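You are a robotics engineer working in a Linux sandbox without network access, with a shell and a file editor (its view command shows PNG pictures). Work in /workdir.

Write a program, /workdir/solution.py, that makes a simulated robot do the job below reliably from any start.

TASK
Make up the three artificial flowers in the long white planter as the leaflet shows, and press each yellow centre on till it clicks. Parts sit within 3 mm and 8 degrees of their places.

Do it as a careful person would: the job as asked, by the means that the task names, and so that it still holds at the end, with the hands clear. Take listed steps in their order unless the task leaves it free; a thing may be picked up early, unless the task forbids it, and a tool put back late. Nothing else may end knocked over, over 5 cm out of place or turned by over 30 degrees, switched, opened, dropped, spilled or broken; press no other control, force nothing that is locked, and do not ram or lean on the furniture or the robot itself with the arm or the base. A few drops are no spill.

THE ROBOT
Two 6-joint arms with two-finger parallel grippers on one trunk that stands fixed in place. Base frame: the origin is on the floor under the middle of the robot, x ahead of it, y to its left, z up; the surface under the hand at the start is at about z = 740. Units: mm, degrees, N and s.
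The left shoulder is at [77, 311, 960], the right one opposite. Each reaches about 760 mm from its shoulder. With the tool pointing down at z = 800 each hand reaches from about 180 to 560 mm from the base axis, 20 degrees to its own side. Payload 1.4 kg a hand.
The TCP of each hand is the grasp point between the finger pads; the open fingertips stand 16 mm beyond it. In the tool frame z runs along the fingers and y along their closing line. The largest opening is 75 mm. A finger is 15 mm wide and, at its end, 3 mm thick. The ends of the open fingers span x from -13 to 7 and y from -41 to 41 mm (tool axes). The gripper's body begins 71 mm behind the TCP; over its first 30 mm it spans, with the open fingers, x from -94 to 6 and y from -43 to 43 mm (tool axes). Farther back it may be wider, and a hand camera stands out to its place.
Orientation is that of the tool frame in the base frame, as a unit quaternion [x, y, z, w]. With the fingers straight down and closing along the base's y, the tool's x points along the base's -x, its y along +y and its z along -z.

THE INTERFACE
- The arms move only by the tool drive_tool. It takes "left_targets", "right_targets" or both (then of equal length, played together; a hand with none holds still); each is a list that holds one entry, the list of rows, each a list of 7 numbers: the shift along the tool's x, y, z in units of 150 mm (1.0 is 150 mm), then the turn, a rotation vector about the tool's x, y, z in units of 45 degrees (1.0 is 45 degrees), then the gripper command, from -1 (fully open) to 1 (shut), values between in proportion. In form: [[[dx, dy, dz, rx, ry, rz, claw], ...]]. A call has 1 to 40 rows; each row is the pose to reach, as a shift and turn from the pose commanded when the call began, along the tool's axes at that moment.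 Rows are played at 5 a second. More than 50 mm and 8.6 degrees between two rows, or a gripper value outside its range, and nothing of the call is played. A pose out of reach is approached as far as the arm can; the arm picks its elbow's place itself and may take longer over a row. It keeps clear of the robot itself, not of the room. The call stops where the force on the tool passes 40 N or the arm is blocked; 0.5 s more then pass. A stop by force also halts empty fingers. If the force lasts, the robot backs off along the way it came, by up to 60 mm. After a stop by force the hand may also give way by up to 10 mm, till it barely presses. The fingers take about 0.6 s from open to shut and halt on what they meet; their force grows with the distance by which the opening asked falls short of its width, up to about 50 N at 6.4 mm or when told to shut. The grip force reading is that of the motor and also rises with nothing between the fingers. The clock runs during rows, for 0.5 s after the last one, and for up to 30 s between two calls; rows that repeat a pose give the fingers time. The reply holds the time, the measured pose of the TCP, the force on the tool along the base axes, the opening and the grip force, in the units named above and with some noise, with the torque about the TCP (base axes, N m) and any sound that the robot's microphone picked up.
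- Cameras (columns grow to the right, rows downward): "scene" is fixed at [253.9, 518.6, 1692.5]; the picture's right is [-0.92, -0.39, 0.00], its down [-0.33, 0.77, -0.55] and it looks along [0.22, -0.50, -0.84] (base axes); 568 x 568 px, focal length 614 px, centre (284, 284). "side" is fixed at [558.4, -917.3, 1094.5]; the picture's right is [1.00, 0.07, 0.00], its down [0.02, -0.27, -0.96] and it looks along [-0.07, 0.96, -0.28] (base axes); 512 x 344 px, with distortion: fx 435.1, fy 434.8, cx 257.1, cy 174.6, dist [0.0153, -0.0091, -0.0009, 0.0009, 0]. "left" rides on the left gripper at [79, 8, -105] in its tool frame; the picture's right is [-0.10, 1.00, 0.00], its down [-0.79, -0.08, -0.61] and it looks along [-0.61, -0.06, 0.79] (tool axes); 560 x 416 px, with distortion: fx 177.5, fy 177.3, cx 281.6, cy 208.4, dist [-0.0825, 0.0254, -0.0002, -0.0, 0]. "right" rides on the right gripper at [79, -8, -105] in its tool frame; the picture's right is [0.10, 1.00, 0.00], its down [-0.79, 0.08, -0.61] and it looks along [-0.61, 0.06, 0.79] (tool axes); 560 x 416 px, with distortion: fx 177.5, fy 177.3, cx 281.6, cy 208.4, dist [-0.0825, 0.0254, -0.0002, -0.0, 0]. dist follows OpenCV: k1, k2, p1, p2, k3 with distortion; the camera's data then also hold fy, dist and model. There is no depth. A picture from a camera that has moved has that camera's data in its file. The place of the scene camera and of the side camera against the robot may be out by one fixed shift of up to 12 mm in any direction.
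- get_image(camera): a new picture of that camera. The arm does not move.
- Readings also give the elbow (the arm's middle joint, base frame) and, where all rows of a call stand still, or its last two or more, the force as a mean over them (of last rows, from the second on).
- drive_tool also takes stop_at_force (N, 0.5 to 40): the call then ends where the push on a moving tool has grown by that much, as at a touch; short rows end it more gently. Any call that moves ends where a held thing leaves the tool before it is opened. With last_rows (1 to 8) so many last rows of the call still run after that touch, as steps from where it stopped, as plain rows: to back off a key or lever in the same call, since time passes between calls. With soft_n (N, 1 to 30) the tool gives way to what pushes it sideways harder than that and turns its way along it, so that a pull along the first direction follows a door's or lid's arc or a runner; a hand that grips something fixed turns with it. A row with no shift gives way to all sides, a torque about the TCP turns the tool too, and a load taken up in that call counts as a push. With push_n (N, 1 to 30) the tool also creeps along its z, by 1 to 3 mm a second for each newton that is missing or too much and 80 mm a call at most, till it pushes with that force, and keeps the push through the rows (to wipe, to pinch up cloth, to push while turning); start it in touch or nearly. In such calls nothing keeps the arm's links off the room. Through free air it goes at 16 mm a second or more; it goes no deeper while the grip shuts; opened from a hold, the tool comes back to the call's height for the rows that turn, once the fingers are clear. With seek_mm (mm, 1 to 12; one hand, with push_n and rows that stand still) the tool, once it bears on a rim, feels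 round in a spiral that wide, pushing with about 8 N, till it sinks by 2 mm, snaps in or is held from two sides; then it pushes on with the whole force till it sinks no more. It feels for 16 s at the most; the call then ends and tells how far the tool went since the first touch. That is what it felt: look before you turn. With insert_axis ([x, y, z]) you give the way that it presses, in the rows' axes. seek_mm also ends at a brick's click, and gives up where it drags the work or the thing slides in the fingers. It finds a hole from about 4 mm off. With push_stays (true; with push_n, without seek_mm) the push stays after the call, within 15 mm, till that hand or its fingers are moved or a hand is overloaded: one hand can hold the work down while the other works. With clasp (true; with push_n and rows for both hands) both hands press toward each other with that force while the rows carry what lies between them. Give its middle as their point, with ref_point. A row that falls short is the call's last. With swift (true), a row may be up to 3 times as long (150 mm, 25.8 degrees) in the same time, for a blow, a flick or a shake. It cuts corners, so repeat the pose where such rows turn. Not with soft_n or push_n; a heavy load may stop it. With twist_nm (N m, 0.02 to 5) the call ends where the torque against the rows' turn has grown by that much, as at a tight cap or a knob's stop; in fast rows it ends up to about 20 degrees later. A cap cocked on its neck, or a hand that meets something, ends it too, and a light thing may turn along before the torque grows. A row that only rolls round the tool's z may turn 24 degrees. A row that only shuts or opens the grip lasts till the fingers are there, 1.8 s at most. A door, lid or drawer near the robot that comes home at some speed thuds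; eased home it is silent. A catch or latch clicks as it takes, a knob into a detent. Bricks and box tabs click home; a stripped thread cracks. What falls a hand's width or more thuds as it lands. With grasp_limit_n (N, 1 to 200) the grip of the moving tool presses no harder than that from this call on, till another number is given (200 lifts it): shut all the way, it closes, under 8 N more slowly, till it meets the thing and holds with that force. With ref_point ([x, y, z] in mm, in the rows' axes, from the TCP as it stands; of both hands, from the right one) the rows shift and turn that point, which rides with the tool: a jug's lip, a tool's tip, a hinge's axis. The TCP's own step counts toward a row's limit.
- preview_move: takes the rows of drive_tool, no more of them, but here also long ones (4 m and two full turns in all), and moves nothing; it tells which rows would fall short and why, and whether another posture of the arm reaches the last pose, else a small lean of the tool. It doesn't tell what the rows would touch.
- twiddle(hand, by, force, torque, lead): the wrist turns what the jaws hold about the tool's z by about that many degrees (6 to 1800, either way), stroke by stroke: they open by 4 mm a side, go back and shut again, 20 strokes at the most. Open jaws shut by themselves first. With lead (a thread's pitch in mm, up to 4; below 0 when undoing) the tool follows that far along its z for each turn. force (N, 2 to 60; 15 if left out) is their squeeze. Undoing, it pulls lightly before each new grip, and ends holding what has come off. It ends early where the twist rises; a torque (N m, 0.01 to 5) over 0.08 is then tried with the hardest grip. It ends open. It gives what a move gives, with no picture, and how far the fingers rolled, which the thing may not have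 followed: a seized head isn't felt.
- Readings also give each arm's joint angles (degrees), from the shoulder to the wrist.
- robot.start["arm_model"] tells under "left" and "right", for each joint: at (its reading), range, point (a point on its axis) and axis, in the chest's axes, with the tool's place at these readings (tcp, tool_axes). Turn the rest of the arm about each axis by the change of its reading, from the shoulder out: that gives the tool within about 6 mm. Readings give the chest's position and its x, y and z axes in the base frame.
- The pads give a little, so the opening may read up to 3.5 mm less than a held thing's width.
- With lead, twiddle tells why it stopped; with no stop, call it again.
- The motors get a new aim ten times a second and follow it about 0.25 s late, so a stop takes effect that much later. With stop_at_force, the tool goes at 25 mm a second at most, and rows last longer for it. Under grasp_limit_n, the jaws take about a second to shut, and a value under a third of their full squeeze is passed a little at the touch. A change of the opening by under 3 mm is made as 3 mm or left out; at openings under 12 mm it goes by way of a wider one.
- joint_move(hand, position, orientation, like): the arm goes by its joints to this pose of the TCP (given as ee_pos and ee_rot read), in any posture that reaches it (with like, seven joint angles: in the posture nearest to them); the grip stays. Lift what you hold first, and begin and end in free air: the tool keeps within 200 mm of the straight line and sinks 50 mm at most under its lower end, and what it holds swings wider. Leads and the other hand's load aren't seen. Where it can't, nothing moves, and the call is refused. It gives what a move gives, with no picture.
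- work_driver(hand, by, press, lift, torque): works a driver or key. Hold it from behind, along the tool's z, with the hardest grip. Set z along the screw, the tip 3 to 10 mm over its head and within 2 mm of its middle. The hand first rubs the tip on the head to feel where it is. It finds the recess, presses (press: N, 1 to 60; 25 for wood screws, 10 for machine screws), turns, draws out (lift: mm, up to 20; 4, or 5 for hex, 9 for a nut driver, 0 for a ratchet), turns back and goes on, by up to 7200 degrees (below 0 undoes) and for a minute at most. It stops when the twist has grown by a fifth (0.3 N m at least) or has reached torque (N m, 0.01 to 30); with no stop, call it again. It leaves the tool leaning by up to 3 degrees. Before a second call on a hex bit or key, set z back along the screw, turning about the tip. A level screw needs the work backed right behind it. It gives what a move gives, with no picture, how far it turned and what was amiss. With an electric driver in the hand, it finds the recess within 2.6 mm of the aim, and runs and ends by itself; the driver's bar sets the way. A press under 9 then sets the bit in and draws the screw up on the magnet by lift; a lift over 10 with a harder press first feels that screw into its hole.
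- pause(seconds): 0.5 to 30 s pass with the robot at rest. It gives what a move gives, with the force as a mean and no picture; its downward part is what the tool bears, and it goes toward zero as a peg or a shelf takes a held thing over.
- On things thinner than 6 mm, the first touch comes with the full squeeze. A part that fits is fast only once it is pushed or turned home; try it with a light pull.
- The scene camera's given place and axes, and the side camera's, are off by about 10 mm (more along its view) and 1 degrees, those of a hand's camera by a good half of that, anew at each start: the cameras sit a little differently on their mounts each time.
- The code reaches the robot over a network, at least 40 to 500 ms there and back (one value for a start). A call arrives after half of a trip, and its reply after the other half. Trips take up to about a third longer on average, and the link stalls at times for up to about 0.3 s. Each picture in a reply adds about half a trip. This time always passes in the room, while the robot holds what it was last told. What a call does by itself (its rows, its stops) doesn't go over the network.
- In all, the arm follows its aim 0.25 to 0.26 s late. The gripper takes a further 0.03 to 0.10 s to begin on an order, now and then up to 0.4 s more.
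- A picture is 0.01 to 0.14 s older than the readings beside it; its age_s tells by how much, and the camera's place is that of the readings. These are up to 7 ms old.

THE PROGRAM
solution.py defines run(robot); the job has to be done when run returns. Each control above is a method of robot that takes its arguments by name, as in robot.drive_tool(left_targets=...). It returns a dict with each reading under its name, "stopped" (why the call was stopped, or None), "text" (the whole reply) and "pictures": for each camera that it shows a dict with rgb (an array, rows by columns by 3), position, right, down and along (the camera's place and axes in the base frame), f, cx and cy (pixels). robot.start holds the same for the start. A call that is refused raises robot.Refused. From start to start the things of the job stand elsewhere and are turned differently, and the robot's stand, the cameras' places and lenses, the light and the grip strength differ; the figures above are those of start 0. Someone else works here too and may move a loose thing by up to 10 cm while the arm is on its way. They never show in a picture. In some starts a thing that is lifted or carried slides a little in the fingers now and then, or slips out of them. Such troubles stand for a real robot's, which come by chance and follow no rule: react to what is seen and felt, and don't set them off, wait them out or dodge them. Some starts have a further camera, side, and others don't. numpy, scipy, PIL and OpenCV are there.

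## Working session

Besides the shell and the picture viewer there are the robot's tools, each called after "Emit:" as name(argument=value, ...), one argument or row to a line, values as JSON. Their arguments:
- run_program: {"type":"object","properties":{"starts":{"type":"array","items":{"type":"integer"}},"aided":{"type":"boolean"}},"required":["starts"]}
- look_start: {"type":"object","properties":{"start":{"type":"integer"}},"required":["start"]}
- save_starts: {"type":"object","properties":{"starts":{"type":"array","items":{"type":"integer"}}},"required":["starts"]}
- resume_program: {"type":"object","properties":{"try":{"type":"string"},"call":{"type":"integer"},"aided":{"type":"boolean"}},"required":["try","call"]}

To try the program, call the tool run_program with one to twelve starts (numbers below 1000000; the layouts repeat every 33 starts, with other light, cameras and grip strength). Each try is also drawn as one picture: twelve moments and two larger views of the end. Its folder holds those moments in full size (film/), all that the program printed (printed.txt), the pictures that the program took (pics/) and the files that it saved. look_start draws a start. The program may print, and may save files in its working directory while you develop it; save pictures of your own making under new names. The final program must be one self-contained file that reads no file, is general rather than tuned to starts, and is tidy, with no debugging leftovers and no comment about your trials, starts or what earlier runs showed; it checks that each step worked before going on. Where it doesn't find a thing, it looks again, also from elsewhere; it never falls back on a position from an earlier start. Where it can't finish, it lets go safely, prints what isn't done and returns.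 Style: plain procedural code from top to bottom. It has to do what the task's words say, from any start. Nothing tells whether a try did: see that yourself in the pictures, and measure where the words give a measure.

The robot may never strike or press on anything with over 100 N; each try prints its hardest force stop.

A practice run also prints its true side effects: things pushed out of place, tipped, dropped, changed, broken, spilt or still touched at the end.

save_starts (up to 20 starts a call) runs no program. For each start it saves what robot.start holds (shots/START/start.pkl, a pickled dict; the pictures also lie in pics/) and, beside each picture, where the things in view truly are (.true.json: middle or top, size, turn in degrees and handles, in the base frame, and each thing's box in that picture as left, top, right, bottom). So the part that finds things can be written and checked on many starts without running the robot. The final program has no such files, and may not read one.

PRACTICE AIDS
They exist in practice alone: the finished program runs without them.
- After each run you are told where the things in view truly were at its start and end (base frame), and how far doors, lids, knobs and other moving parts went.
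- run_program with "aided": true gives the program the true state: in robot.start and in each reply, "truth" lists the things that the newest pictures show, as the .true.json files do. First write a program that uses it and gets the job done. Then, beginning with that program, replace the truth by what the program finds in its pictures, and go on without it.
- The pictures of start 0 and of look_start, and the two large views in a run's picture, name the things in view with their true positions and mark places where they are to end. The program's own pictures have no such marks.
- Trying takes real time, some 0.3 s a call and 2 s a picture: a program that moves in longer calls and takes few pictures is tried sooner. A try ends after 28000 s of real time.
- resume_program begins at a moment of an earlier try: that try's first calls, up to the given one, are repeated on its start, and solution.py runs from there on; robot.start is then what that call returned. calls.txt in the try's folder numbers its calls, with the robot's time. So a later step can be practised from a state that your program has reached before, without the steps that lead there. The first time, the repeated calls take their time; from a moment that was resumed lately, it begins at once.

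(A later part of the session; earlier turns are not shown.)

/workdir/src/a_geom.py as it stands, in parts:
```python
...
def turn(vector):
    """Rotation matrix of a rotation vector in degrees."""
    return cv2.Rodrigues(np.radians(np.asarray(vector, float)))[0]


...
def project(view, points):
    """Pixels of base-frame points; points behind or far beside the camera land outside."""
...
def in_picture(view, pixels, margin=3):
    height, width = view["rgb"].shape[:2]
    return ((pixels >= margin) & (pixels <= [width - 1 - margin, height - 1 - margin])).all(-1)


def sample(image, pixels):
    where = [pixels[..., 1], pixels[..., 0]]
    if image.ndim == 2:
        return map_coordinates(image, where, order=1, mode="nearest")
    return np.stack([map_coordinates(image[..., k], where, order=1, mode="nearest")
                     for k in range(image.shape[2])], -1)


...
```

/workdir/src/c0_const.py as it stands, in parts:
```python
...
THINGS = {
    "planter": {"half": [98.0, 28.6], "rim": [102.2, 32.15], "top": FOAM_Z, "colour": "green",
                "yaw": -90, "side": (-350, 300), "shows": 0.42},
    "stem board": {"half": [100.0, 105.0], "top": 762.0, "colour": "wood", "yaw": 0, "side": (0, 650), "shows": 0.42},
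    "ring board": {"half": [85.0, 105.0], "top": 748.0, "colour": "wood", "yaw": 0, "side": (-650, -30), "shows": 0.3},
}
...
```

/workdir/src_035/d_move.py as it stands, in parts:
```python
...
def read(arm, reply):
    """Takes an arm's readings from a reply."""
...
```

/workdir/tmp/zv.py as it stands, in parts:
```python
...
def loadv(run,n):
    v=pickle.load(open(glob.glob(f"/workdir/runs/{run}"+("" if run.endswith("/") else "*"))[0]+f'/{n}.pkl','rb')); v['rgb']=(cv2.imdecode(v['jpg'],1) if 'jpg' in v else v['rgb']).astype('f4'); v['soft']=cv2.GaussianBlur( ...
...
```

```bash
cd /workdir && cat src/h_steps.py
```

```text
# ---------------------------------------------------------------- looking and aligning

def spot(arm, kind, point):
    return placed(arm["state"][POSE[kind]], point)


def yaw_of(arm, kind):
    return arm["state"][POSE[kind]][2]


def on_stem(arm, k, height):
    """The point at that height on the stem in hole k, if it stands upright."""
    return spot(arm, "planter", [SPACING * (1 - k), 0, FOAM_Z - SUNK[k] + height])


def prepare(arm):
    """Finds the colour cast of a hand's camera and its true place on the hand."""
    side, views = arm["side"], []
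    anchor(arm, solve(arm, [340, side * 300, 990], attitude(0, 10), arm["q"])[0])
    for x, y, heading in ((310, 140, -35), (290, 120, -60), (270, 200, -45), (300, 100, -20), (320, 170, -50)):
        glide(arm, (np.array([x, side * y, 900.0]), attitude(side * heading, 0)))
        views.append(photo(arm))
    arm["white"] = np.median(views[0]["rgb"][100:180, 240:320].reshape(-1, 3), 0)
    brightest = dict(views[-1], soft=np.max([view["soft"] for view in views], 0))
    balance(brightest, arm["white"])
    tips = find_fingertips(brightest)
    print("  tips", tips); keep(f"tips_{arm['hand']}", arm, dict(brightest, rgb=brightest["soft"]))  # DEV
    if tips is None or not fit_mount(arm, brightest, tips):
        raise Unfinished(f"the {arm['hand']} camera doesn't see its fingertips")


def survey(arm, *kinds):
    """Finds things from high above, from one place after another."""
    for x, y, heading in ((400, 280, -10), (370, 220, -25), (360, 340, 10), (400, 180, 0)):
        travel(arm, (np.array([x, arm["side"] * y, 990.0]), attitude(arm["side"] * heading, 20)))
        view = photo(arm)
        kinds = [kind for kind in kinds if not locate(arm, view, kind)]
        if not kinds:
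            return
    raise Unfinished(f"the {kinds[0]} isn't to be seen")


def shift_of(arm, kind):
    """Looks at a thing again; tells how far it is from where it was expected, or None if it isn't seen."""
    before = arm["state"][POSE[kind]].copy()
    if not locate(arm, photo(arm), kind):
        return None
    return np.linalg.norm((arm["state"][POSE[kind]] - before) * [1, 1, 2])


def study(arm, kind, pose_for):
    """Finds a thing from the pose that pose_for tells, and does so again if it wasn't where expected."""
    for _ in range(5):
        travel(arm, pose_for())
        shift = shift_of(arm, kind)
        if shift is None:
            survey(arm, kind)
        elif shift < 20:
            return
    raise Unfinished(f"the {kind} isn't to be seen from close by")


def stand_back(arm):
    """Takes a hand away from the planter, to above its own board."""
    travel(arm, (np.array([430, arm["side"] * 290, CRUISE_Z]), attitude(0, 45)))


def watch_hole(helper, k, way):
    """Puts the right hand's camera where it looks at hole k along the bearing way."""
    helper["claw"] = 0.9
    study(helper, "planter",
          lambda: eye_at(helper, on_stem(helper, k, SUNK[k]) - 240 * along(way) + 170 * UP, way - 40, 45))


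def watch_from_above(helper, k, aside):
    """Puts the right hand's camera where it sees the whole of stem k from a little above."""
    def pose(distance=225, z=990, heading=122, pitch=42):
        yaw = yaw_of(helper, "planter") + aside
        return eye_at(helper, np.r_[(on_stem(helper, k, 0) - distance * along(yaw + 148))[:2], z], yaw + heading, pitch)

    study(helper, "planter", pose)
    glide(helper, pose(190, 960, 109, 58))


def watch_from_below(helper, k, aside):
    """Puts the left hand's camera where it looks up at the tip of stem k, past the leaves."""
    def pose(distance=190, drop=-60, turned=10, pitch=45):
        tip, way = on_stem(helper, k, STEM), yaw_of(helper, "planter") + 60
        way = max(way, radial(helper, tip - 170 * along(way) + [0, 65, 0]) - 48) + aside
        return eye_at(helper, tip - distance * along(way) - drop * UP, way - turned, pitch)

    study(helper, "planter", pose)
    glide(helper, pose(170, 0, 30, 80), pose(170, 65, 30, 90))


def watch(arm, helper, part, k, aside=0):
    """Takes the working hand away and the helper's camera to where it will see a part go on stem k."""
    stand_back(arm)
    helper["claw"] = 0.9
    (watch_from_below if "petals" in part else watch_from_above)(helper, k, aside)


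def both_views(arm, helper):
    """Pictures of both hands' cameras, in the working arm's frame."""
    planter = POSE["planter"]
    return [photo(arm), carried(photo(helper), helper["state"][planter], arm["state"][planter])]


def sight_stem(arm, helper, held):
    """The held stem's foot, the turn that sets it upright and its hole; None if they aren't seen."""
    views, hole = both_views(arm, helper), on_stem(arm, held["k"], SUNK[held["k"]])
    tcp, axes = views[0]["tcp"], views[0]["tool"]
    foot, up = tcp + axes @ held["point"], axes @ held["up"]
    stems, scores = zip(*[find_stem(view, foot, up, [(6, 69)], 14) for view in views])
    holes = [find_hole(view, hole) for view in views]
    if min(scores) < 0.35 or any(seen is None for seen in holes):
        return None
    bead = find_bead(views[1], plumb(views, stems, foot[2] + 55), plumb(views, stems, foot[2] + 92))
    low, high = plumb(views, stems, bead - 9), plumb(views, stems, bead + 9)
    up = unit(high - low)
    foot = on_line((low, high), find_bead(views[0], low, high)) - BEAD * up
    held["point"], held["up"] = (foot - tcp) @ axes, up @ axes
    aim = np.r_[cross(views, holes), hole[2]] - 0.3 * along(radial(arm, hole))
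    return foot, np.degrees(np.cross(up, UP)), aim


def allow_for_roll(arm, held, view, bore):
    """Notes the spin of the hand that makes up for a ring that is clearly seen to have rolled in the fingers."""
    petals, spin = held["part"]["petals"], held.get("spin", 8.0)
    error = find_petals(view, bore, petals) - yaw_of(arm, "planter") + turn_of(held["axes"] @ tool_of(arm)[1].T)[2]
    held["phase"] = held.get("phase", 0) + np.exp(1j * petals * np.radians(error))
    roll = np.degrees(np.angle(held["phase"])) / petals
    held["spin"] = spin + wrap(roll * (25 / max(roll ** 2, 25) - 1) - spin, 360 / petals)
    DEV["roll"] = " roll %.1f %.1f spin %.1f" % (wrap(error, 360 / petals), roll, held["spin"])  # DEV


def sight_part(arm, helper, held):
    """The held part's lower end, the turn that it needs and its mark on the stem; None if they aren't seen."""
    part, k, views = held["part"], held["k"], both_views(arm, helper)
    tcp, axes = views[0]["tcp"], views[0]["tool"]
    point, spans = tcp + axes @ held["point"], [(int(SUNK[k]) + 6, 70), (85 if part is COLLAR else 102, 121)]
    bare = [part is not CENTRE and held["mark"] > NECK, (part is COLLAR or part is LARGE) and held["mark"] > NECK]
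    stems, scores = zip(*[find_stem(view, on_stem(arm, k, rise), UP, spans + [(131, 148)] * pin, 14)
                          for view, pin, rise in zip(views, bare, (3, held["rise"]))])
    if "petals" in part:
        bore, matches = find_bore(views[1], point + (held["rise"] - 5) * UP, part["petals"])
        points, seen = [point, bore], matches > 0.5
    else:
        points, matches = zip(*[find_stub(view, point, slack, *part["shape"]) for view, slack in zip(views, (1.6, 10))])
        seen = min(matches) > 0.4
    neck, clear = (0, 1) if "neck" in held else find_neck(views[1], stems[1], part is SMALL)
    held["log"] = dict(views=views, stems=stems, points=points, scores=scores, neck=neck + held["rise"], clear=clear, match=matches)  # DEV
    if not seen or min(scores) < 0.3 or clear < 0.2:
        return None
    held["rise"], held["neck"] = held["rise"] + neck, True
    place, neck = cross(views, points), on_line(stems[1], stems[1][0][2] + NECK + neck)
    top = plumb(views, stems, neck[2])[:2]
    if part is CENTRE:
        neck[2] += max(0.5, 27 * (views[1]["at"][2] - neck[2]) / np.linalg.norm(top - views[1]["at"][:2]) - 6.5)
    gap = height_at(views[1], points[1], place) - height_at(views[1], neck, top) - (held["mark"] - NECK)
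    marks = [on_line(stem, end[2] - gap) for stem, end in zip(stems, points)]
    point = np.r_[place, points[0][2]]
    held["point"] = (point - tcp) @ axes * [1, 0, 1]
    if "petals" in part:
        allow_for_roll(arm, held, views[1], bore)
    twist = turn_of(turn(held.get("spin", 0) * UP) @ held["axes"] @ axes.T)
    return point, twist, np.r_[cross(views, marks), point[2] - gap]


def holds(arm, part):
    return abs(arm["width"] - part["width"]) < min(6, part["width"] / 2)


def check_load(arm):
    """Makes sure that the fingers still hold their part."""
    if not holds(arm, arm["load"]["part"]):
        raise Unfinished(f"a {arm.pop('load')['part']['name']} has slipped out of the fingers")


def align(arm, sight, gap, tolerance, aside):
    """Brings a held part to where a dip of the shoulder sets it on its target; returns the gap left, or None."""
    asked, lost = np.zeros(6), 0
    for count in range(20):
        check_load(arm)
        seen = sight()
        if seen is None:
            lost, asked = lost + 1, np.zeros(6)
            if lost == 4:
                return None
            dip(arm, -6)
            continue
        point, twist, target = seen
        lever = levers(arm, point)
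        fall, nod = lever[:, 1] / -lever[2, 1], forward(arm, arm["q"])[3][:, 1] / -lever[2, 1]
        height = point[2] - target[2]
        miss = (target + aside - point - fall * height)[:2]
        step = np.r_[0, 0, 0, np.linalg.solve((lever[:2] + np.outer(fall[:2], lever[2]))[:, 3:5], miss), 0]
        askew = np.linalg.norm(twist - nod * height)
        for side, sign in enumerate((1, -1)):
            arm["kick"][side] += (asked * sign > 0) * np.clip(0.7 * sign * (step - 0.15 * asked), -0.12, 0.11)
        arm["kick"], asked = np.clip(arm["kick"], -0.5, 0.5), np.zeros(6)
        if np.linalg.norm(miss) < tolerance * (1 + 0.1 * max(count - 4, 0)) and askew < 5 and height > 1.5:
            return height
        if np.linalg.norm(miss) > 6 or askew > 4.5 or abs(height - gap) > 16:
            tcp, axes = tool_of(arm)
            spin = turn(twist - nod * gap)
            goal = target + aside - fall * gap + spin @ (tcp - point)
            glide(arm, (goal + 8 * UP, spin @ axes), (goal, spin @ axes), speed=40, free=False)
            continue
        excess = height + lever[2] @ step - gap
        if not -4.5 < excess < 7:
            dip(arm, excess)
        asked = step * (np.abs(step) * np.linalg.norm(lever[:2], axis=0) > 0.5 * tolerance)
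        nudge(arm, asked)
    return None


def thread(arm, sight, gap, tolerance, depth, enough):
    """Sets a held part on its target and dips it by depth; returns how far it is in, or None."""
    ahead = along(radial(arm, corner(arm)))
    for forth, left in ((0, 0), (0, 0), (0, 1), (0, -1), (-1, 0), (1, 0), (0, 2), (0, -2)):
        aside = 1.3 * tolerance * (forth * ahead + left * np.cross(UP, ahead))
        height = align(arm, sight, gap, tolerance, aside)
        if height is None:
            return None
        before = corner(arm)[2]
        dip(arm, height + depth)
        sunk = before - corner(arm)[2] - height
        if sunk > enough:
            return sunk
        dip(arm, -gap - max(sunk, 0))
    return None


# ---------------------------------------------------------------- taking, setting on and letting go

def grasp(arm, part):
    """Shuts the fingers on a part and lifts it; tells whether they have it, free of its board."""
    tcp, axes = tool_of(arm)
    set_claw(arm, 0, grasp_limit_n=part["squeeze"])
    play(arm, [arm["command"]] * 3)
    if abs(arm["width"] - part["width"]) < 2.6:
        lift(arm, 25)
        if not holds(arm, part):
            return False
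        if np.linalg.norm(tool_of(arm)[0] - tcp - 25 * UP) < 11:
            arm["load"] = {"part": part, "from": (tcp, axes)}
            return True
        glide(arm, (tcp, axes), speed=25, free=False)
    set_claw(arm, part["opening"])
    lift(arm, 30)
    return False


def behind(arm, point, back, up):
    """The pose for holding a stem at point, drawn back and raised."""
    heading = radial(arm, point)
    return point - back * along(heading) + up * UP, attitude(heading, STALK["pitch"])


def take_stem(arm, k):
    """Draws a stem out of the board."""
    def pose(back, up):
        return behind(arm, spot(arm, "stem board", [STALK["x"], SPACING * (k - 1), STALK["grip"]]), back, up)

    for _ in range(3):
        arm["claw"] = claw_for(STALK["opening"])
        study(arm, "stem board", lambda: pose(150, 30))
        glide(arm, pose(50, 0), pose(0, 0), speed=90)
        if grasp(arm, STALK):
            return
    raise Unfinished("a stem can't be taken from the board")


def straddle(arm, part, base, heading, ahead):
    """Lowers the open fingers round the part that stands at base; if they land off their place, again with a new aim."""
    goal, aim = base + part["stub"] * UP + ahead * along(heading), np.zeros(3)
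    for _ in range(4):
        glide(arm, *[tips_at(goal + aim + up * UP, heading, part["pitch"]) for up in (45, 22)], speed=60)
        glide(arm, tips_at(goal + aim, heading, part["pitch"]), speed=40)
        miss = corner(arm) - goal
        seen, match = base, 0  # DEV
        if "shape" in part:
            seen, match = find_stub(photo(arm), base, 6, *part["shape"])
            if match > 1 and np.linalg.norm(seen - base) < 6:
                miss -= seen - base
        print("  LEVEL", miss @ turn(heading * UP), (seen - base) @ turn(heading * UP), "match %.1f" % match)  # DEV
        if abs(miss[2]) < 1.2 and np.linalg.norm(miss[:2]) < 2.6:
            return
        aim -= 0.65 * miss


def fetch(arm, part, peg, turned):
    """Takes a part from its peg, the hand's heading being the board's plus turned."""
    def place():
        board = part["board"]
        return spot(arm, board, [part["x"], SPACING * peg, THINGS[board]["top"]]), yaw_of(arm, board) + turned

    def pose(back, up):
        base, heading = place()
        return tips_at(base + (part["stub"] + up) * UP + (part["ahead"] - back) * along(heading), heading, part["pitch"])

    anchor(arm, led(arm, arm["q"], 0))
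    for further in (0, -3, 3, 0):
        arm["claw"] = claw_for(part["opening"])
        study(arm, part["board"], lambda: pose(70, 70))
        glide(arm, pose(0, 95), pose(0, 72), speed=90)
        shift = shift_of(arm, part["board"])
        if shift is not None and shift < 20:
            straddle(arm, part, *place(), part["ahead"] + further)
            keep(DEV["tag"] + "_v", arm)  # DEV
            if grasp(arm, part):
                return
    raise Unfinished(f"a {part['name']} can't be taken from its peg")


def bring(arm, part, k, heading):
    """Carries the held part to above the tip of stem k; returns what is known of the two."""
    def pose(back, up, raised=2.5):
        way = yaw_of(arm, "planter") + heading
        point = on_stem(arm, k, STEM + part["stub"] + up) - back * along(way)
        return tips_at(point, way, part["pitch"] + raised)

    study(arm, "planter", lambda: pose(60, 55))
    glide(arm, pose(0, 30), pose(0, 16), speed=70)
    axes = pose(0, 0, 0)[1]
    return {"part": part, "k": k, "axes": axes, "point": CORNER - part["stub"] * UP @ axes,
            "rise": 8.0 if "petals" in part else 4.0}


def set_on(arm, helper, part, k, heading):
    """Threads the held part on stem k, if need be watched from another side; returns how that stands."""
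    for aside in ASIDE:
        if aside:
            lift(arm, 35)
            watch(arm, helper, part, k, aside)
        bare = photo(helper)
        held = bring(arm, part, k, heading)
        for mark, *stage in part["stages"]:
            held["mark"] = mark
            sunk = thread(arm, lambda: sight_part(arm, helper, held), *stage)
            if sunk is None:
                break
        else:
            return dict(held, sunk=sunk, bare=bare)
    raise Unfinished(f"a {part['name']} doesn't go on its stem")


def let_go(arm):
    """Opens the fingers a little and takes them straight up off the stem, then away."""
    set_claw(arm, arm.pop("load")["part"]["free"])
    lift(arm, 25)
    tcp, axes = tool_of(arm)
    back = along(bearing(axes[:, 2]))
    glide(arm, (tcp - 25 * back + 25 * UP, axes), (np.r_[(tcp - 80 * back)[:2], CRUISE_Z], axes))
    stand_back(arm)


def put_back(arm):
    """Returns what a hand still holds to where it came from, and lets go of it there."""
    if "load" in arm:
        tcp, axes = arm["load"]["from"]
        lift(arm, 35)
        travel(arm, (tcp + 35 * UP, axes))
        glide(arm, (tcp, axes), speed=25, free=False)
        let_go(arm)


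def confirm(helper, held):
    """Makes sure that the helper's camera sees the stem stand, and a part at its seat where it saw none before."""
    (low, high, half, least), k = held["part"]["seat"], held["k"]
    foot, across = on_stem(helper, k, held["rise"]), np.arange(-half, half + 1.0)
    for _ in range(2):
        views = held["bare"], photo(helper)
        old, new = (np.sqrt(strip(view, foot + low * UP, foot + high * UP, across)[0] + 4) for view in views)
        stands = find_stem(views[1], foot, UP, [(int(SUNK[k]) + 6, 70), (102, 121)], 14)[1] > 0.35
        print("  CONFIRM", (np.linalg.norm(new - old, axis=2) > 1).sum(), least, stands); keep(DEV["tag"] + "_b", helper, held["bare"]); DEV["rise"] = held["rise"]  # DEV
        if stands and (np.linalg.norm(new - old, axis=2) > 1).sum() > least:
            return
    raise Unfinished(f"a {held['part']['name']} isn't in its place after it was let go")


def press_home(arm):
    """Presses straight down in short pushes of growing force; tells whether the click was heard."""
    for force in (15, 18, 21, 24, 26):
        play(arm, [push(arm, 4)] + [push(arm, 8)] * 3)
        reply = play(arm, [push(arm, force)] * 2 + [push(arm, 5)] * 2, swift=True)
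        if "heard" in reply:
            break
    play(arm, [push(arm, 2), push(arm, 0)])
    play(arm, [push(arm, 0)])
    return any(sound in reply.get("heard", "") for sound in ("snap", "click"))


# ---------------------------------------------------------------- the leaflet's steps

def plant_stem(arm, helper, part, k):
    def pose(back, up):
        return behind(arm, on_stem(arm, k, SUNK[k]), back, up)

    take_stem(arm, k)
    tcp, axes = arm["load"]["from"]
    held = {"part": part, "k": k, "point": (FOOT_Z - tcp[2]) * UP @ axes, "up": UP @ axes, "rise": 0}
    for aside in ASIDE:
        study(arm, "planter", lambda: pose(50, 135))
        watch_hole(helper, k, radial(arm, on_stem(arm, k, 0)) + 80 + aside)
        held["bare"] = photo(helper)
        glide(arm, pose(0, 130), pose(0, 119), speed=70)
        sunk = thread(arm, lambda: sight_stem(arm, helper, held), 9, 0.35, 12, 4)
        if sunk is not None:
            break
    else:
        raise Unfinished("a stem doesn't go into its hole")
    lift(arm, sunk + 3 - SUNK[k], 30)
    set_claw(arm, arm.pop("load")["part"]["free"])
    tcp, axes = tool_of(arm)
    back = along(radial(arm, tcp))
    glide(arm, (tcp - 50 * back + 10 * UP, axes), (tcp - 90 * back + 80 * UP, axes), speed=120, free=False)
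    confirm(helper, held)


def fit_collar(arm, helper, part, k):
    turned = (-22, 22, -22)[k]
    watch(arm, helper, part, k)
    fetch(arm, part, k - 1, turned)
    held = set_on(arm, helper, part, k, LEAVES[k] + turned)
    lift(arm, held["sunk"] - 50, 30)
    let_go(arm)
    confirm(helper, held)


def fit_ring(arm, helper, part, k):
    watch(arm, helper, part, k)
    peg, period = part["pink"] * (-1, 1, 0)[k], 360 / part["petals"]
    best = radial(arm, spot(arm, "ring board", [part["x"], SPACING * peg, 0])) - yaw_of(arm, "ring board")
    fetch(arm, part, peg, best + wrap(90 + part["heading"] - best, period))
    rolled = 3.0 * max(WIDEST - arm["width"], 0) if part is LARGE else 0
    held = set_on(arm, helper, part, k, part["heading"] - rolled)
    if part["onto"] - held["sunk"] > 3:
        dip(arm, part["onto"] - held["sunk"])
    let_go(arm)
    confirm(helper, held)


def fit_centre(arm, helper, part, k):
    watch(arm, helper, part, k)
    fetch(arm, part, k - 1, 0)
    held = set_on(arm, helper, part, k, radial(arm, on_stem(arm, k, 0)) - yaw_of(arm, "planter"))
    clicked = press_home(arm)
    let_go(arm)
    if not clicked:
        raise Unfinished("a centre doesn't click")
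    confirm(helper, held)
```

```bash
cd /workdir && cat src/i_run.py src/x_dev.py; cat tmp/sum2.py; cat tmp/ed.py; cat tmp/blk.sh; cat tmp/zv.py; cat tmp/kv.py
```

```text
def run(robot):
    left, right = make_arm(robot, "left"), make_arm(robot, "right")
    steps = [(plant_stem, left, right, STALK, k) for k in (0, 1, 2)]
    steps += [(fit_collar, left, right, COLLAR, k) for k in (0, 1, 2)]
    steps += [(fit_ring, right, left, ring, k) for ring in (LARGE, SMALL) for k in (0, 2, 1)]
    steps += [(fit_centre, left, right, CENTRE, k) for k in (0, 2, 1)]
    try:
        for arm, board in ((left, "stem board"), (right, "ring board")):
            prepare(arm)
            survey(arm, "planter", board)
        while steps:
            step, arm, helper, part, k = steps[0]
            step(arm, helper, part, k)
            steps.pop(0)
        print("The three flowers are made up, and each centre has clicked.")
    except (Unfinished, robot.Refused) as reason:
        print(f"Stopped: {reason}.")
        print("Not done:", ", ".join(f"{('right', 'middle', 'left')[k]} {part['name']}" for *_, part, k in steps))
    for arm in (left, right):
        try:
            put_back(arm)
            stand_back(arm)
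        except robot.Refused as reason:
            print(f"The {arm['hand']} hand can't be taken clear: {reason}.")

import pickle, sys, traceback
np.set_printoptions(linewidth=200, suppress=True, precision=1)
DEV = {"tag": "", "n": 0, "rb": None, "T": {}}
def truth(name, near=None):
    T = [t for t in DEV["rb"].last.get("truth", []) if name in t["name"]]
    if near is not None and T:
        T = [min(T, key=lambda t: np.linalg.norm(np.array(t["centre"])[:len(near)] - near))]
    return " ".join("(%d %d %d y%d t%d)" % (*t["centre"], t["yaw"], t["tilt"]) for t in T)
def keep(name, arm, view=None):
    view = photo(arm) if view is None else view
    slim = {k: view[k] for k in ("f", "c", "dist", "at", "axes", "q", "tcp", "tool")}
    slim["jpg"] = cv2.imencode(".png", np.clip(view["rgb"], 0, 255).astype("u1"))[1]
    slim["state"] = arm["state"].copy(); slim["cov"] = arm["cov"].copy(); slim["width"] = arm["width"]; slim["hand"] = arm["hand"]
    slim["truth"] = DEV["rb"].last.get("truth", [])
    pickle.dump(slim, open(name + ".pkl", "wb"))
    return view
class Counted:
    def __init__(s, robot, n=0): s.r = robot; s.n = n; s.start = robot.start; s.last = robot.start; s.Refused = robot.Refused; DEV["rb"] = s
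    def __getattr__(s, name):
        def call(**kw):
            s.n += 1; s.last = getattr(s.r, name)(**kw)
            if s.last.get("stopped") or s.last.get("heard"): print("  !!", s.n, name, s.last.get("stopped"), s.last.get("heard"))
            DEV["t"] = s.last.get("t") or DEV.get("t")
            return s.last
        return call
def checkpoint(name, *arms):
    rb = DEV["rb"]
    pickle.dump((rb.n, [{k: v for k, v in a.items() if k not in ("robot", "log")} for a in arms]), open(f"ck_{name}.pkl", "wb"))
    print("CHECKPOINT", name, "call", rb.n, "t", DEV.get("t"))
def restore(robot):
    n, arms = pickle.loads(CK)
    rb = Counted(robot, n)
    for a in arms: a["robot"] = rb
    return arms
def wrapf(name, post=None, pre=None):
    f = globals()[name]
    def g(*a, **k):
        c = pre(*a, **k) if pre else None
        r = f(*a, **k)
        if post: post(r, c, *a, **k)
        return r
    globals()[name] = g
NAME = {"s": "stem", "C": "collar", "L": "large", "S": "small", "Y": "centre"}
def tt(arm):
    c = corner(arm); n = NAME.get(DEV["tag"][:1], "stem")
    return truth(n, c) + (" stem" + truth("stem", np.r_[c[:2], 840]).replace("stem board", "") if n != "stem" else "")
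def _locate(r, c, arm, view, kind):
    print("  locate", arm["hand"], kind, r, "%.2f" % arm.get("share", 0), arm["state"][POSE[kind]], arm["state"][DRIFT])
    DEV["n"] += 1
    if not r or arm["share"] < 1.15 * THINGS[kind]["shows"]: keep(f"{DEV['tag']}_loc{DEV['n']}", arm, view)
wrapf("locate", _locate)
def _views(r, c, arm, helper): DEV["views"] = r
wrapf("both_views", _views)
def _sight(r, c, arm, helper, held):
    DEV["i"] = DEV.get("i", 0) + 1; g = held.get("log"); v = DEV["views"]
    txt = "" if g is None else "stems %.2f %.2f match %s neck %.1f %.2f" % (*g["scores"], np.array2string(np.array(g["match"]), precision=2), g["neck"], g["clear"])
    if g and DEV["i"] == 1: txt += " side %.1f %.1f" % tuple((st[1] - on_stem(arm, held["k"], STEM)) @ sideways(w, st[1]) for w, st in zip(v, g["stems"]))
    if r is None or DEV["i"] in (1, 9): keep(f"{DEV['tag']}_a{DEV['i']}", arm, v[0]); keep(f"{DEV['tag']}_w{DEV['i']}", arm, v[1])
    DEV["last"] = (arm, v)
    if r is None: print("   ", DEV["i"], "NOT SEEN", txt, tt(arm)); return
    lever = levers(arm, r[0]); h = r[0][2] - r[2][2]; miss = (r[2] - r[0] - lever[:, 1] / -lever[2, 1] * h)[:2]
    print("   ", DEV["i"], "miss", miss, "h %.1f" % h, "twist", r[1], txt + DEV.pop("roll", ""), tt(arm).split(" stem")[0])
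wrapf("sight_stem", _sight); wrapf("sight_part", _sight)
def _align(r, c, arm, *a):
    keep(f"{DEV['tag']}_a{DEV['i']}", arm, DEV["last"][1][0]); keep(f"{DEV['tag']}_w{DEV['i']}", arm, DEV["last"][1][1]); print("  aligned", r)
wrapf("align", _align)
wrapf("dip", lambda r, c, arm, d, **k: print("  dip %.1f" % d, corner(arm) - c, tt(arm)), lambda arm, *a, **k: corner(arm))
wrapf("lift", lambda r, c, arm, d, *a: print("  lift %.1f" % d, corner(arm) - c, "w", arm["width"], tt(arm)), lambda arm, *a, **k: corner(arm))
wrapf("set_claw", lambda r, c, arm, d, **k: print("  claw", d, arm["width"], c, "->", tt(arm)), lambda arm, *a, **k: tt(arm))
wrapf("thread", lambda r, c, *a: print("  THREAD", DEV["tag"], r, "sights", DEV["i"]))
wrapf("watch", lambda r, c, arm, helper, part, k, aside=0: aside and print("  NOTE watch again", DEV["tag"], aside))
wrapf("grasp", lambda r, c, arm, part: r or print("  NOTE grasp failed", DEV["tag"]))
wrapf("shift_of", lambda r, c, arm, kind: (r is None or r > 20) and print("  NOTE shift", DEV["tag"], arm["hand"], kind, r))
def _let(r, c, arm): DEV["let"] = DEV["rb"].n
wrapf("fetch", lambda r, c, arm, *a: keep(DEV["tag"] + "_p", arm))
wrapf("press_home", lambda r, c, arm: print("  PRESS", r, tt(arm), truth("planter")))
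def _solve(r, c, arm, tcp, *a):
    if r[1] > 1 and DEV.get("lastmiss") != DEV["rb"].n: print("  MISS %.1f" % r[1], np.array(tcp)); DEV["lastmiss"] = DEV["rb"].n
wrapf("solve", _solve)
def score(k):
    T = DEV["rb"].last.get("truth", []); P = [t for t in T if "planter" in t["name"]]
    if not P: return "?"
    y = P[0]["yaw"]; c = placed([*P[0]["centre"][:2], y], [70 * (1 - k), 0, 20 * (k == 1)]); out = []
    for n, z, yaw, per in (("stem", 829, 0, 0), ("collar", 839, LEAVES[k], 180), ("large", 887, 0, 360 / 7), ("small", 897, 0, 60), ("centre", 906, 0, 0)):
        for t in T:
            d = np.array(t["centre"]) - c - [0, 0, z]
            if n in t["name"] and np.hypot(*d[:2]) < 30: out.append("%s(%.0f %.0f %.0f%s t%d)" % (n[:2], *(d + 1e-3), " y%.0f" % wrap(t["yaw"] - y - yaw, per) if per else "", t["tilt"]))
    return " ".join(out).replace("-0 ", "0 ").replace("-0)", "0)") + " P(%d %d y%d)" % (*P[0]["centre"][:2], y)
def step(tag, f, arm, helper, *a):
    DEV["tag"], DEV["i"] = tag, 0; print("=====", tag, "call", DEV["rb"].n, "t", DEV.get("t"))
    checkpoint(tag, *sorted((arm, helper), key=lambda a: a["hand"]))
    try: f(arm, helper, *a)
    except Unfinished as e:
        print("UNFINISHED", tag, e); keep(tag + "_fa", arm); keep(tag + "_fw", helper); raise
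    keep(tag + "_x", arm); keep(tag + "_y", helper); p = on_stem(arm, a[-1], 110)
    print("END", tag, "t", DEV.get("t"), score(a[-1]))
def whole(robot, first=None, last=None):
    sys.stdout = open("out.txt", "w", buffering=1)
    if first: L, R = restore(robot)
    else:
        rb = Counted(robot); L, R = make_arm(rb, "left"), make_arm(rb, "right")
        for arm, board in ((L, "stem board"), (R, "ring board")):
            prepare(arm); print("mount", arm["state"][12:18]); survey(arm, "planter", board)
    plan = [(f"s{k}", plant_stem, L, R, STALK, k) for k in range(3)] + [(f"C{k}", fit_collar, L, R, COLLAR, k) for k in range(3)]
    plan += [(f"{t}{k}", fit_ring, R, L, ring, k) for t, ring in (("L", LARGE), ("S", SMALL)) for k in (0, 2, 1)]
    plan += [(f"Y{k}", fit_centre, L, R, CENTRE, k) for k in (0, 2, 1)]
    tags = [p[0] for p in plan]
    try:
        for p in plan[tags.index(first) if first else 0:tags.index(last) + 1 if last else 99]:
            step(*p)
    except Unfinished:
        put_back(L); put_back(R)
    stand_back(L); stand_back(R)
    checkpoint("end", L, R)
import sys,re,glob
for d in sorted(glob.glob(f'/workdir/runs/{sys.argv[1]}_start*')):
    out=[]; tag=''; worst=''
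    for l in open(d+'/out.txt'):
        l=l.rstrip()
        if l.startswith('====='): tag=l.split()[1]
        m=re.match(r'\s+THREAD \S+ (\S+) sights (\d+)',l)
        if m and (m[1]=='None' or int(m[2])>11): out.append(f'{tag}[{m[1][:4]}/{m[2]}]')
        elif l.startswith('END'):
            t=l.split()[3]
            for n,a in re.findall(r'(\w+)\((.*?)\)',l):
                if n=='P': continue
                a=a.split(); bad=max(abs(int(x)) for x in a[:3])>2 or abs(int(a[2]))>0 or int(a[-1][1:])>1 or (len(a)>4 and abs(int(a[3][1:]))>4)
                if bad: out.append(f'{tag}:{n}({" ".join(a)})')
        elif re.search(r'UNFIN|PRESS False|MISS [1-9]\d|!!|Trace|Error|NOTE',l) and 'snap' not in l:
            out.append(tag+' '+re.sub(r'; the commanded pose.*one|drive_tool |stopped in |\.\d+| hand|NOTE ','',l.strip())[:90])
    print('##',d[-3:] if d[-4]=='t' else d.split('start')[1],tag,t,' | '.join(out))
def sub(f,a,b):
    s=open('/workdir/src/'+f).read(); assert s.count(a)==1,(f,a,s.count(a)); open('/workdir/src/'+f,'w').write(s.replace(a,b))
def cut(f,a,b,new):
    s=open('/workdir/src/'+f).read(); i=s.index(a); j=s.index(b,i+1) if b else len(s); open('/workdir/src/'+f,'w').write(s[:i]+new+s[j:])
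awk "/^===== $3/,/^END $3|UNFINISHED/" /workdir/runs/$1_start$2/out.txt | grep -vE "CHECK|locate|=====" | sed 's/ stem(.*//; s/  */ /g; s/\[ /[/g; s/ \]/]/g' | cut -c1-${4:-130}
from lib import *
import glob
def loadv(run,n):
    v=pickle.load(open(glob.glob(f"/workdir/runs/{run}"+("" if run.endswith("/") else "*"))[0]+f'/{n}.pkl','rb')); v['rgb']=(cv2.imdecode(v['jpg'],1) if 'jpg' in v else v['rgb']).astype('f4'); v['soft']=cv2.GaussianBlur(v['rgb'],(0,0),.8); balance(v,np.ones(3)); return v
def front(v,c,half=(20,20),res=.125,gain=1.0,img=None):
    d=c-v['at']; e=unit(np.cross(d,UP)); u=unit(np.cross(e,d))
    x,y=np.meshgrid(np.arange(-half[0],half[0],res),np.arange(half[1],-half[1],-res)); px=project(v,c+x[...,None]*e+y[...,None]*u).astype('f4')
    return np.clip(cv2.remap(v['rgb'] if img is None else img,px[...,0],px[...,1],cv2.INTER_CUBIC)[...,::-1]*gain,0,255).astype('u1').copy()
from zv import *
ims=[]
for n in sys.argv[2:]:
    if ':' in n: run,n=n.split(':')
    im=(255*(loadv(run,n)['rgb']/255.)**.75).astype('u1')[::-1,::-1,::-1].copy(); cv2.putText(im,run[3:]+' '+n,(5,15),0,.5,(0,255,255),1); ims.append(im)
grid(ims,int(sys.argv[1]))
```

```bash
cd /workdir && ls runs/038_start155 | head -50; sed -n 1,60p runs/038_start155/out.txt | cut -c1-170; cd tmp; python kv.py 2 038_start155/:s0_loc7 s0_loc11 s0_loc13 038_start146/:s0_loc6
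```

```text
calls.txt
ck_end.pkl
ck_s0.pkl
film
film.png
out.txt
pics
printed.txt
s0_a1.pkl
s0_a10.pkl
s0_a11.pkl
s0_a12.pkl
s0_a2.pkl
s0_a3.pkl
s0_a4.pkl
s0_a5.pkl
s0_a6.pkl
s0_a7.pkl
s0_a8.pkl
s0_a9.pkl
s0_fa.pkl
s0_fw.pkl
s0_loc11.pkl
s0_loc13.pkl
s0_loc7.pkl
s0_w1.pkl
s0_w10.pkl
s0_w11.pkl
s0_w12.pkl
s0_w2.pkl
s0_w3.pkl
s0_w4.pkl
s0_w5.pkl
s0_w6.pkl
s0_w7.pkl
s0_w8.pkl
s0_w9.pkl
solution.py
tips_left.pkl
tips_right.pkl
  tips [[234.1 199.3]
 [336.4 189.6]]
mount [-0.9 -2.5  8.  -0.2  0.   0.4]
  locate left planter True 0.99 [561.7 -36.6 -89. ] [ 0. -0. -0. -0.  0. -0.]
  locate left stem board True 0.82 [555.  280.1  12.8] [ 0.   0.3  0.3  0.2 -0.   0. ]
  tips [[223.5 186.5]
 [324.7 193.9]]
mount [-2.1  5.2  4.6 -0.3  0.   0.2]
  locate right planter True 0.99 [534.5 -33.  -89.4] [ 0. -0. -0. -0.  0. -0.]
  locate right ring board True 0.79 [ 544.9 -318.4    0.6] [-0.   0.3  0.3  0.3 -0.2  0.1]
===== s0 call 26 t 40.8
CHECKPOINT s0 call 26 t 40.8
  locate left stem board True 0.87 [548.5 268.   10.3] [-0.1  0.4  0.2  0.2  0.1 -0.1]
  claw 0 5.7 (622 209 819 y100 t0) -> (623 211 820 y99 t1)
  lift 25.0 [-0.8  0.7 22.6] w 5.7 (621 211 842 y99 t1)
  locate left planter True 0.51 [ 521.8 -100.3  -90.2] [-0.   0.2  0.1  0.1  0.  -0. ]
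  NOTE shift s0 left planter 59.18229072663909
  locate left planter False 0.51 [ 521.8 -100.3  -90.2] [-0.   0.2  0.1  0.1  0.  -0. ]
  NOTE shift s0 left planter None
  locate left planter True 0.64 [526.7 -94.8 -92.9] [ 0.2 -0.4 -0.2 -0.1 -0.3 -0. ]
  locate left planter True 0.54 [519.5 -96.3 -92.7] [-0.1  0.3  0.1  0.1  0.  -0.1]
  locate right planter True 0.97 [527.6 -35.9 -90.5] [ 0.   0.1 -0.1 -0.  -0.1  0.1]
    1 NOT SEEN  (524 -158 883 y65 t1)
  dip -6.0 [ 0.3 -0.3  1.2] (524 -158 884 y65 t1)
    2 NOT SEEN  (524 -158 884 y65 t1)
  dip -6.0 [-0.   0.2  0.6] (523 -158 885 y65 t1)
    3 NOT SEEN  (523 -158 885 y65 t1)
  dip -6.0 [-0.3 -0.6  0.5] (523 -158 885 y65 t1)
    4 NOT SEEN  (523 -158 885 y65 t1)
  aligned None
  THREAD s0 None sights 4
  locate left planter True 0.44 [ 518.5 -101.8  -92.7] [-0.1  0.2  0.2  0.1  0.  -0. ]
  locate right planter True 0.96 [528.8 -36.1 -90.8] [ 0.  -0.  -0.   0.  -0.1  0.1]
    5 NOT SEEN  (523 -164 882 y64 t1)
  dip -6.0 [0.  0.  2.7] (523 -164 884 y64 t1)
    6 NOT SEEN  (523 -164 884 y64 t1)
  dip -6.0 [-0.  -0.7  4.2] (523 -165 888 y64 t1)
    7 NOT SEEN  (523 -165 888 y64 t1)
  dip -6.0 [ 0.5 -0.1  3. ] (523 -165 891 y64 t1)
    8 NOT SEEN  (523 -165 891 y64 t1)
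  aligned None
  THREAD s0 None sights 8
  locate left planter True 0.45 [ 518.4 -100.7  -92.7] [ 0.   0.2  0.1  0.  -0.   0. ]
  locate right planter True 0.98 [526.8 -37.1 -90.7] [ 0.   0.1  0.  -0.   0.   0. ]
    9 NOT SEEN  (521 -163 882 y64 t1)
  dip -6.0 [-0.4 -0.5  1.1] (521 -163 883 y64 t1)
    10 NOT SEEN  (521 -163 883 y64 t1)
  dip -6.0 [ 0.5 -0.   0.7] (521 -163 884 y64 t1)
    11 NOT SEEN  (521 -163 884 y64 t1)
  dip -6.0 [0.1 0.1 0.5] (521 -163 884 y63 t1)
    12 NOT SEEN  (521 -163 884 y63 t1)
  aligned None
  THREAD s0 None sights 12
UNFINISHED s0 a stem doesn't go into its hole
  lift 35.0 [ 0.7 -0.3 35.2] w 5.5 (522 -164 920 y63 t1)
  claw 25 24.6 (633 214 837 y100 t3) -> (608 214 833 y99 t23)
  lift 25.0 [ 0.8 -0.6 24.1] w 24.6 (610 278 819 y100 t0)
CHECKPOINT end call 118 t 168.9
```

View /workdir/tmp/v.png

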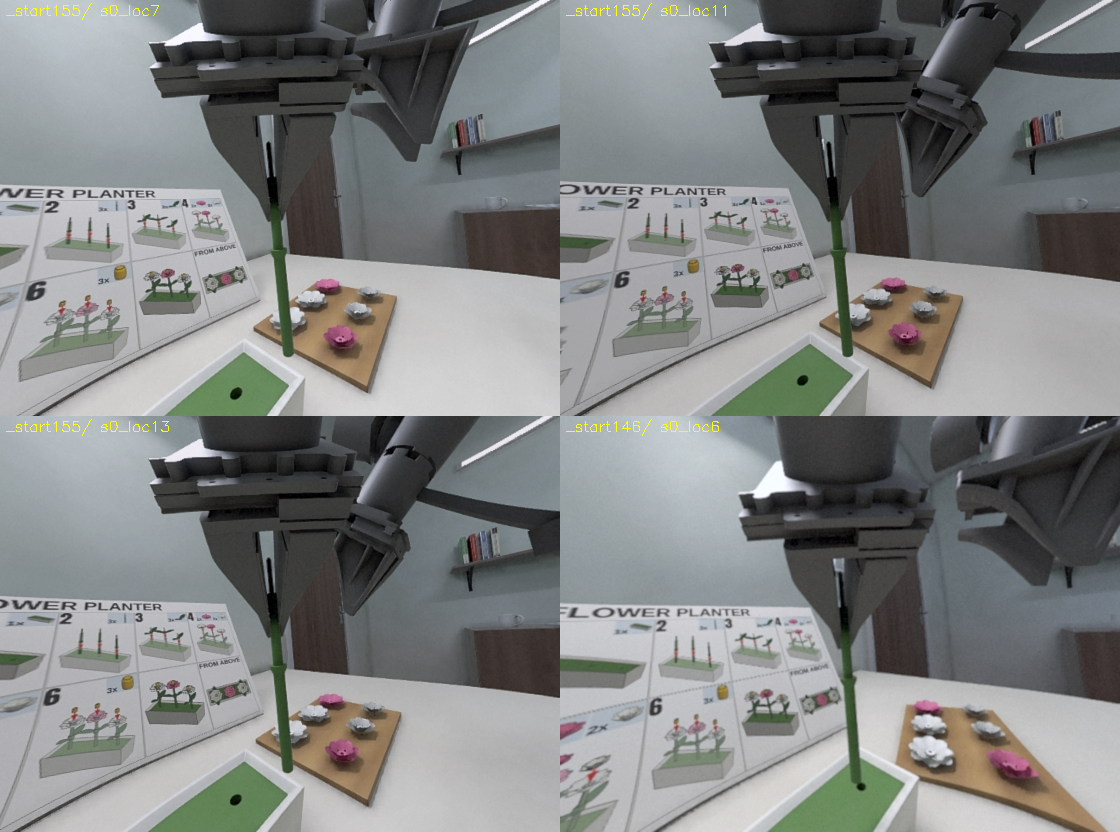

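```bash
cd /workdir && cat > tmp/t90.py <<'E'
import glob,re,collections,numpy as np
S=collections.defaultdict(list)
for d in sorted(glob.glob('/workdir/runs/03[3-8]_start*')):
    tag='pre'
    try: L=open(d+'/out.txt').read().split('\n')
    except: continue
    for l in L:
        if l.startswith('====='): tag=l.split()[1]
        m=re.match(r'\s+locate (\w+) (planter|stem board|ring board) (True|False) (\S+)',l)
        if m: S[(m[2],m[1],tag)].append(float(m[4]) if m[3]=='True' else 0)
for k in sorted(S):
    v=np.array(S[k]); print(k,len(v),'fail',(v==0).sum(),'low',np.sort(v[v>0])[:5],'med %.2f'%np.median(v))
E
python tmp/t90.py
```

```text
('planter', 'left', 'C0') 26 fail 0 low [0.88 0.88 0.88 0.89 0.89] med 0.91
('planter', 'left', 'C1') 26 fail 0 low [0.85 0.86 0.86 0.87 0.87] med 0.93
('planter', 'left', 'C2') 26 fail 0 low [0.88 0.88 0.89 0.9  0.92] med 0.93
('planter', 'left', 'L0') 26 fail 0 low [0.85 0.86 0.87 0.87 0.87] med 0.89
('planter', 'left', 'L1') 26 fail 0 low [0.85 0.86 0.86 0.86 0.86] med 0.89
('planter', 'left', 'L2') 26 fail 0 low [0.85 0.85 0.86 0.86 0.86] med 0.87
('planter', 'left', 'S0') 26 fail 0 low [0.83 0.83 0.85 0.86 0.86] med 0.88
('planter', 'left', 'S1') 27 fail 0 low [0.86 0.86 0.87 0.87 0.87] med 0.89
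('planter', 'left', 'S2') 28 fail 0 low [0.84 0.85 0.86 0.86 0.86] med 0.87
('planter', 'left', 'Y0') 25 fail 2 low [0.84 0.84 0.85 0.85 0.87] med 0.93
('planter', 'left', 'Y1') 17 fail 0 low [0.9  0.9  0.9  0.91 0.92] med 0.92
('planter', 'left', 'Y2') 21 fail 1 low [0.83 0.83 0.84 0.84 0.85] med 0.86
('planter', 'left', 'pre') 32 fail 0 low [0.97 0.97 0.98 0.98 0.98] med 0.99
('planter', 'left', 's0') 46 fail 5 low [0.44 0.45 0.51 0.54 0.64] med 0.94
('planter', 'left', 's1') 27 fail 0 low [0.9  0.9  0.91 0.91 0.91] med 0.92
('planter', 'left', 's2') 29 fail 0 low [0.9  0.9  0.9  0.91 0.91] med 0.92
('planter', 'right', 'C0') 26 fail 0 low [0.87 0.88 0.88 0.88 0.88] med 0.89
('planter', 'right', 'C1') 26 fail 0 low [0.87 0.88 0.88 0.88 0.88] med 0.89
('planter', 'right', 'C2') 26 fail 0 low [0.78 0.78 0.78 0.79 0.79] med 0.80
('planter', 'right', 'L0') 26 fail 0 low [0.61 0.66 0.67 0.68 0.68] med 0.71
('planter', 'right', 'L1') 26 fail 0 low [0.74 0.79 0.8  0.81 0.81] med 0.90
('planter', 'right', 'L2') 26 fail 0 low [0.84 0.84 0.84 0.85 0.85] med 0.88
('planter', 'right', 'S0') 26 fail 0 low [0.46 0.47 0.48 0.5  0.5 ] med 0.55
('planter', 'right', 'S1') 26 fail 0 low [0.72 0.74 0.75 0.76 0.76] med 0.81
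('planter', 'right', 'S2') 28 fail 0 low [0.81 0.82 0.83 0.83 0.83] med 0.84
('planter', 'right', 'Y0') 22 fail 0 low [0.86 0.86 0.86 0.86 0.86] med 0.87
('planter', 'right', 'Y1') 18 fail 0 low [0.88 0.89 0.89 0.89 0.89] med 0.89
('planter', 'right', 'Y2') 21 fail 0 low [0.79 0.79 0.8  0.8  0.8 ] med 0.81
('planter', 'right', 'pre') 38 fail 0 low [0.92 0.93 0.96 0.96 0.96] med 0.99
('planter', 'right', 's0') 32 fail 0 low [0.95 0.95 0.95 0.96 0.96] med 0.97
('planter', 'right', 's1') 27 fail 0 low [0.94 0.94 0.95 0.95 0.95] med 0.96
('planter', 'right', 's2') 29 fail 0 low [0.94 0.94 0.94 0.94 0.94] med 0.96
('ring board', 'right', 'L0') 66 fail 0 low [0.38 0.4  0.4  0.43 0.43] med 0.49
('ring board', 'right', 'L1') 64 fail 0 low [0.31 0.42 0.43 0.47 0.48] med 0.72
('ring board', 'right', 'L2') 64 fail 0 low [0.38 0.44 0.44 0.46 0.46] med 0.66
('ring board', 'right', 'S0') 64 fail 0 low [0.38 0.44 0.46 0.47 0.48] med 0.84
('ring board', 'right', 'S1') 68 fail 0 low [0.35 0.41 0.43 0.43 0.44] med 0.83
('ring board', 'right', 'S2') 64 fail 0 low [0.4  0.43 0.5  0.52 0.54] med 0.94
('ring board', 'right', 'pre') 38 fail 0 low [0.75 0.75 0.76 0.76 0.76] med 0.79
('stem board', 'left', 'C0') 60 fail 0 low [0.67 0.68 0.72 0.73 0.73] med 0.90
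('stem board', 'left', 'C1') 60 fail 0 low [0.59 0.6  0.61 0.62 0.67] med 0.85
('stem board', 'left', 'C2') 62 fail 0 low [0.49 0.5  0.52 0.53 0.56] med 0.72
('stem board', 'left', 'Y0') 66 fail 0 low [0.58 0.62 0.67 0.7  0.72] med 0.95
('stem board', 'left', 'Y1') 58 fail 0 low [0.66 0.69 0.69 0.7  0.74] med 0.94
('stem board', 'left', 'Y2') 70 fail 0 low [0.55 0.57 0.58 0.7  0.74] med 0.92
('stem board', 'left', 'pre') 32 fail 0 low [0.54 0.54 0.6  0.68 0.7 ] med 0.96
('stem board', 'left', 's0') 29 fail 0 low [0.6  0.73 0.73 0.79 0.79] med 0.86
('stem board', 'left', 's1') 27 fail 0 low [0.6  0.62 0.65 0.66 0.67] med 0.85
('stem board', 'left', 's2') 27 fail 0 low [0.42 0.43 0.62 0.62 0.63] med 0.85
```

```bash
cd /workdir && cat tmp/lib.py; cat > tmp/t91.py <<'E'
from zv import *
import time
def search2(view, kind, pen):
    thing, cell = THINGS[kind], 4.0
    xs, ys = np.arange(250, 860, cell), np.arange(*thing["side"], cell)
    grid = np.stack([*np.meshgrid(xs, ys, indexing="ij"), np.full((len(xs), len(ys)), thing["top"])], -1)
    pixels = project(view, grid)
    seen = in_picture(view, pixels)
    value = (sample(view[thing["colour"]], pixels) * seen).astype(np.float32)
    offsets = np.stack(np.meshgrid(*[np.arange(-44, 45) * cell] * 2, indexing="ij"), -1)
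    best = (-1.0, None)
    for yaw in np.arange(-45, 46, 5.0) + thing["yaw"]:
        beyond = (np.abs(offsets @ turn([0, 0, yaw])[:2, :2]) - thing["half"]).max(-1)
        face, band = beyond < 0, (beyond > 4) & (beyond < 28)
        score = cv2.filter2D(value, -1, (face / face.sum() - band / band.sum()).astype(np.float32), borderType=cv2.BORDER_CONSTANT)
        score -= pen*cv2.filter2D((seen-value).astype('f4'), -1, (face / face.sum()).astype(np.float32), borderType=cv2.BORDER_CONSTANT)
        i, j = np.unravel_index(score.argmax(), score.shape)
        if score[i, j] > best[0]:
            best = (score[i, j], np.array([xs[i], ys[j], yaw]))
    return best[1], best[0]
for f in sorted(glob.glob('/workdir/runs/03[3-8]_start*/*_loc*.pkl')):
    run,n=f.split('/')[-2:]; v=loadv(run+'/',n[:-4])
    kind='planter' if n[0] in 'sY' else None
    if not kind: continue
    T=[t for t in v['truth'] if 'planter' in t['name']]
    t0=time.time()
    print(run,n,v['hand'],T and (T[0]['centre'][:2],T[0]['yaw']),*['%s %.2f'%search2(v,kind,p) for p in (0,.3,.6)],'%.2f'%(time.time()-t0))
E
cd tmp; python t91.py
```

```text
import sys,pickle,time
for f in('a_geom','c0_const','b_see','d_move','e_look','f_glide','g_parts','h_steps'): exec(open(f'/workdir/src/{f}.py').read())
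from view import grid
np.set_printoptions(linewidth=200,suppress=True,precision=2)
class Fake:
    def __init__(s,start): s.start=start
    def get_image(s,camera): return {'pictures':{camera:s.pic}}
036_start150 Y2_loc62.pkl left ([554.0, -145.0], -88.0) [ 598. -254.  -55.] 0.42 [ 598. -254.  -55.] 0.26 [ 598. -254.  -55.] 0.11 0.41
036_start150 s0_loc6.pkl left ([540.0, -60.0], -81.0) [ 606. -166.  -50.] 0.39 [554. -58. -80.] 0.33 [546. -58. -75.] 0.32 0.46
036_start150 s2_loc14.pkl left ([540.0, -60.0], -81.0) [ 786. -150.  -50.] 0.42 [ 786. -150.  -50.] 0.26 [ 790. -154.  -50.] 0.09 0.37
038_start136 s0_loc6.pkl left ([531.0, -31.0], -93.0) [ 758. -286.  -50.] 0.49 [ 762. -290.  -50.] 0.37 [514. -22. -85.] 0.35 0.37
038_start146 s0_loc6.pkl left ([544.0, -54.0], -91.0) [ 590. -170.  -55.] 0.38 [542. -54. -85.] 0.32 [542. -54. -85.] 0.31 0.43
038_start150 s0_loc6.pkl left ([540.0, -60.0], -81.0) [ 606. -166.  -50.] 0.39 [550. -58. -80.] 0.33 [550. -58. -80.] 0.33 0.39
038_start150 s2_loc14.pkl left ([540.0, -60.0], -81.0) [ 790. -154.  -50.] 0.43 [ 794. -158.  -50.] 0.26 [ 814. -170.  -45.] 0.11 0.37
038_start153 Y0_loc53.pkl left ([523.0, -65.0], -88.0) [ 578. -190.  -45.] 0.32 [ 526. -114.  -70.] 0.23 [ 522. -110.  -70.] 0.20 0.38
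038_start155 s0_loc11.pkl left ([522.0, -36.0], -92.0) [ 542. -178.  -70.] 0.38 [526. -46. -95.] 0.27 [526. -46. -95.] 0.27 0.43
038_start155 s0_loc13.pkl left ([522.0, -36.0], -92.0) [ 542. -182.  -70.] 0.36 [ 530.  -50. -100.] 0.25 [518. -46. -90.] 0.25 0.41
038_start155 s0_loc7.pkl left ([522.0, -36.0], -92.0) [ 554. -194.  -65.] 0.33 [514. -46. -85.] 0.21 [514. -46. -85.] 0.21 0.41
038_start161 Y0_loc55.pkl left ([543.0, -32.0], -98.0) [ 578. -142.  -45.] 0.34 [ 550. -114.  -45.] 0.23 [534. -54. -95.] 0.18 0.43
```

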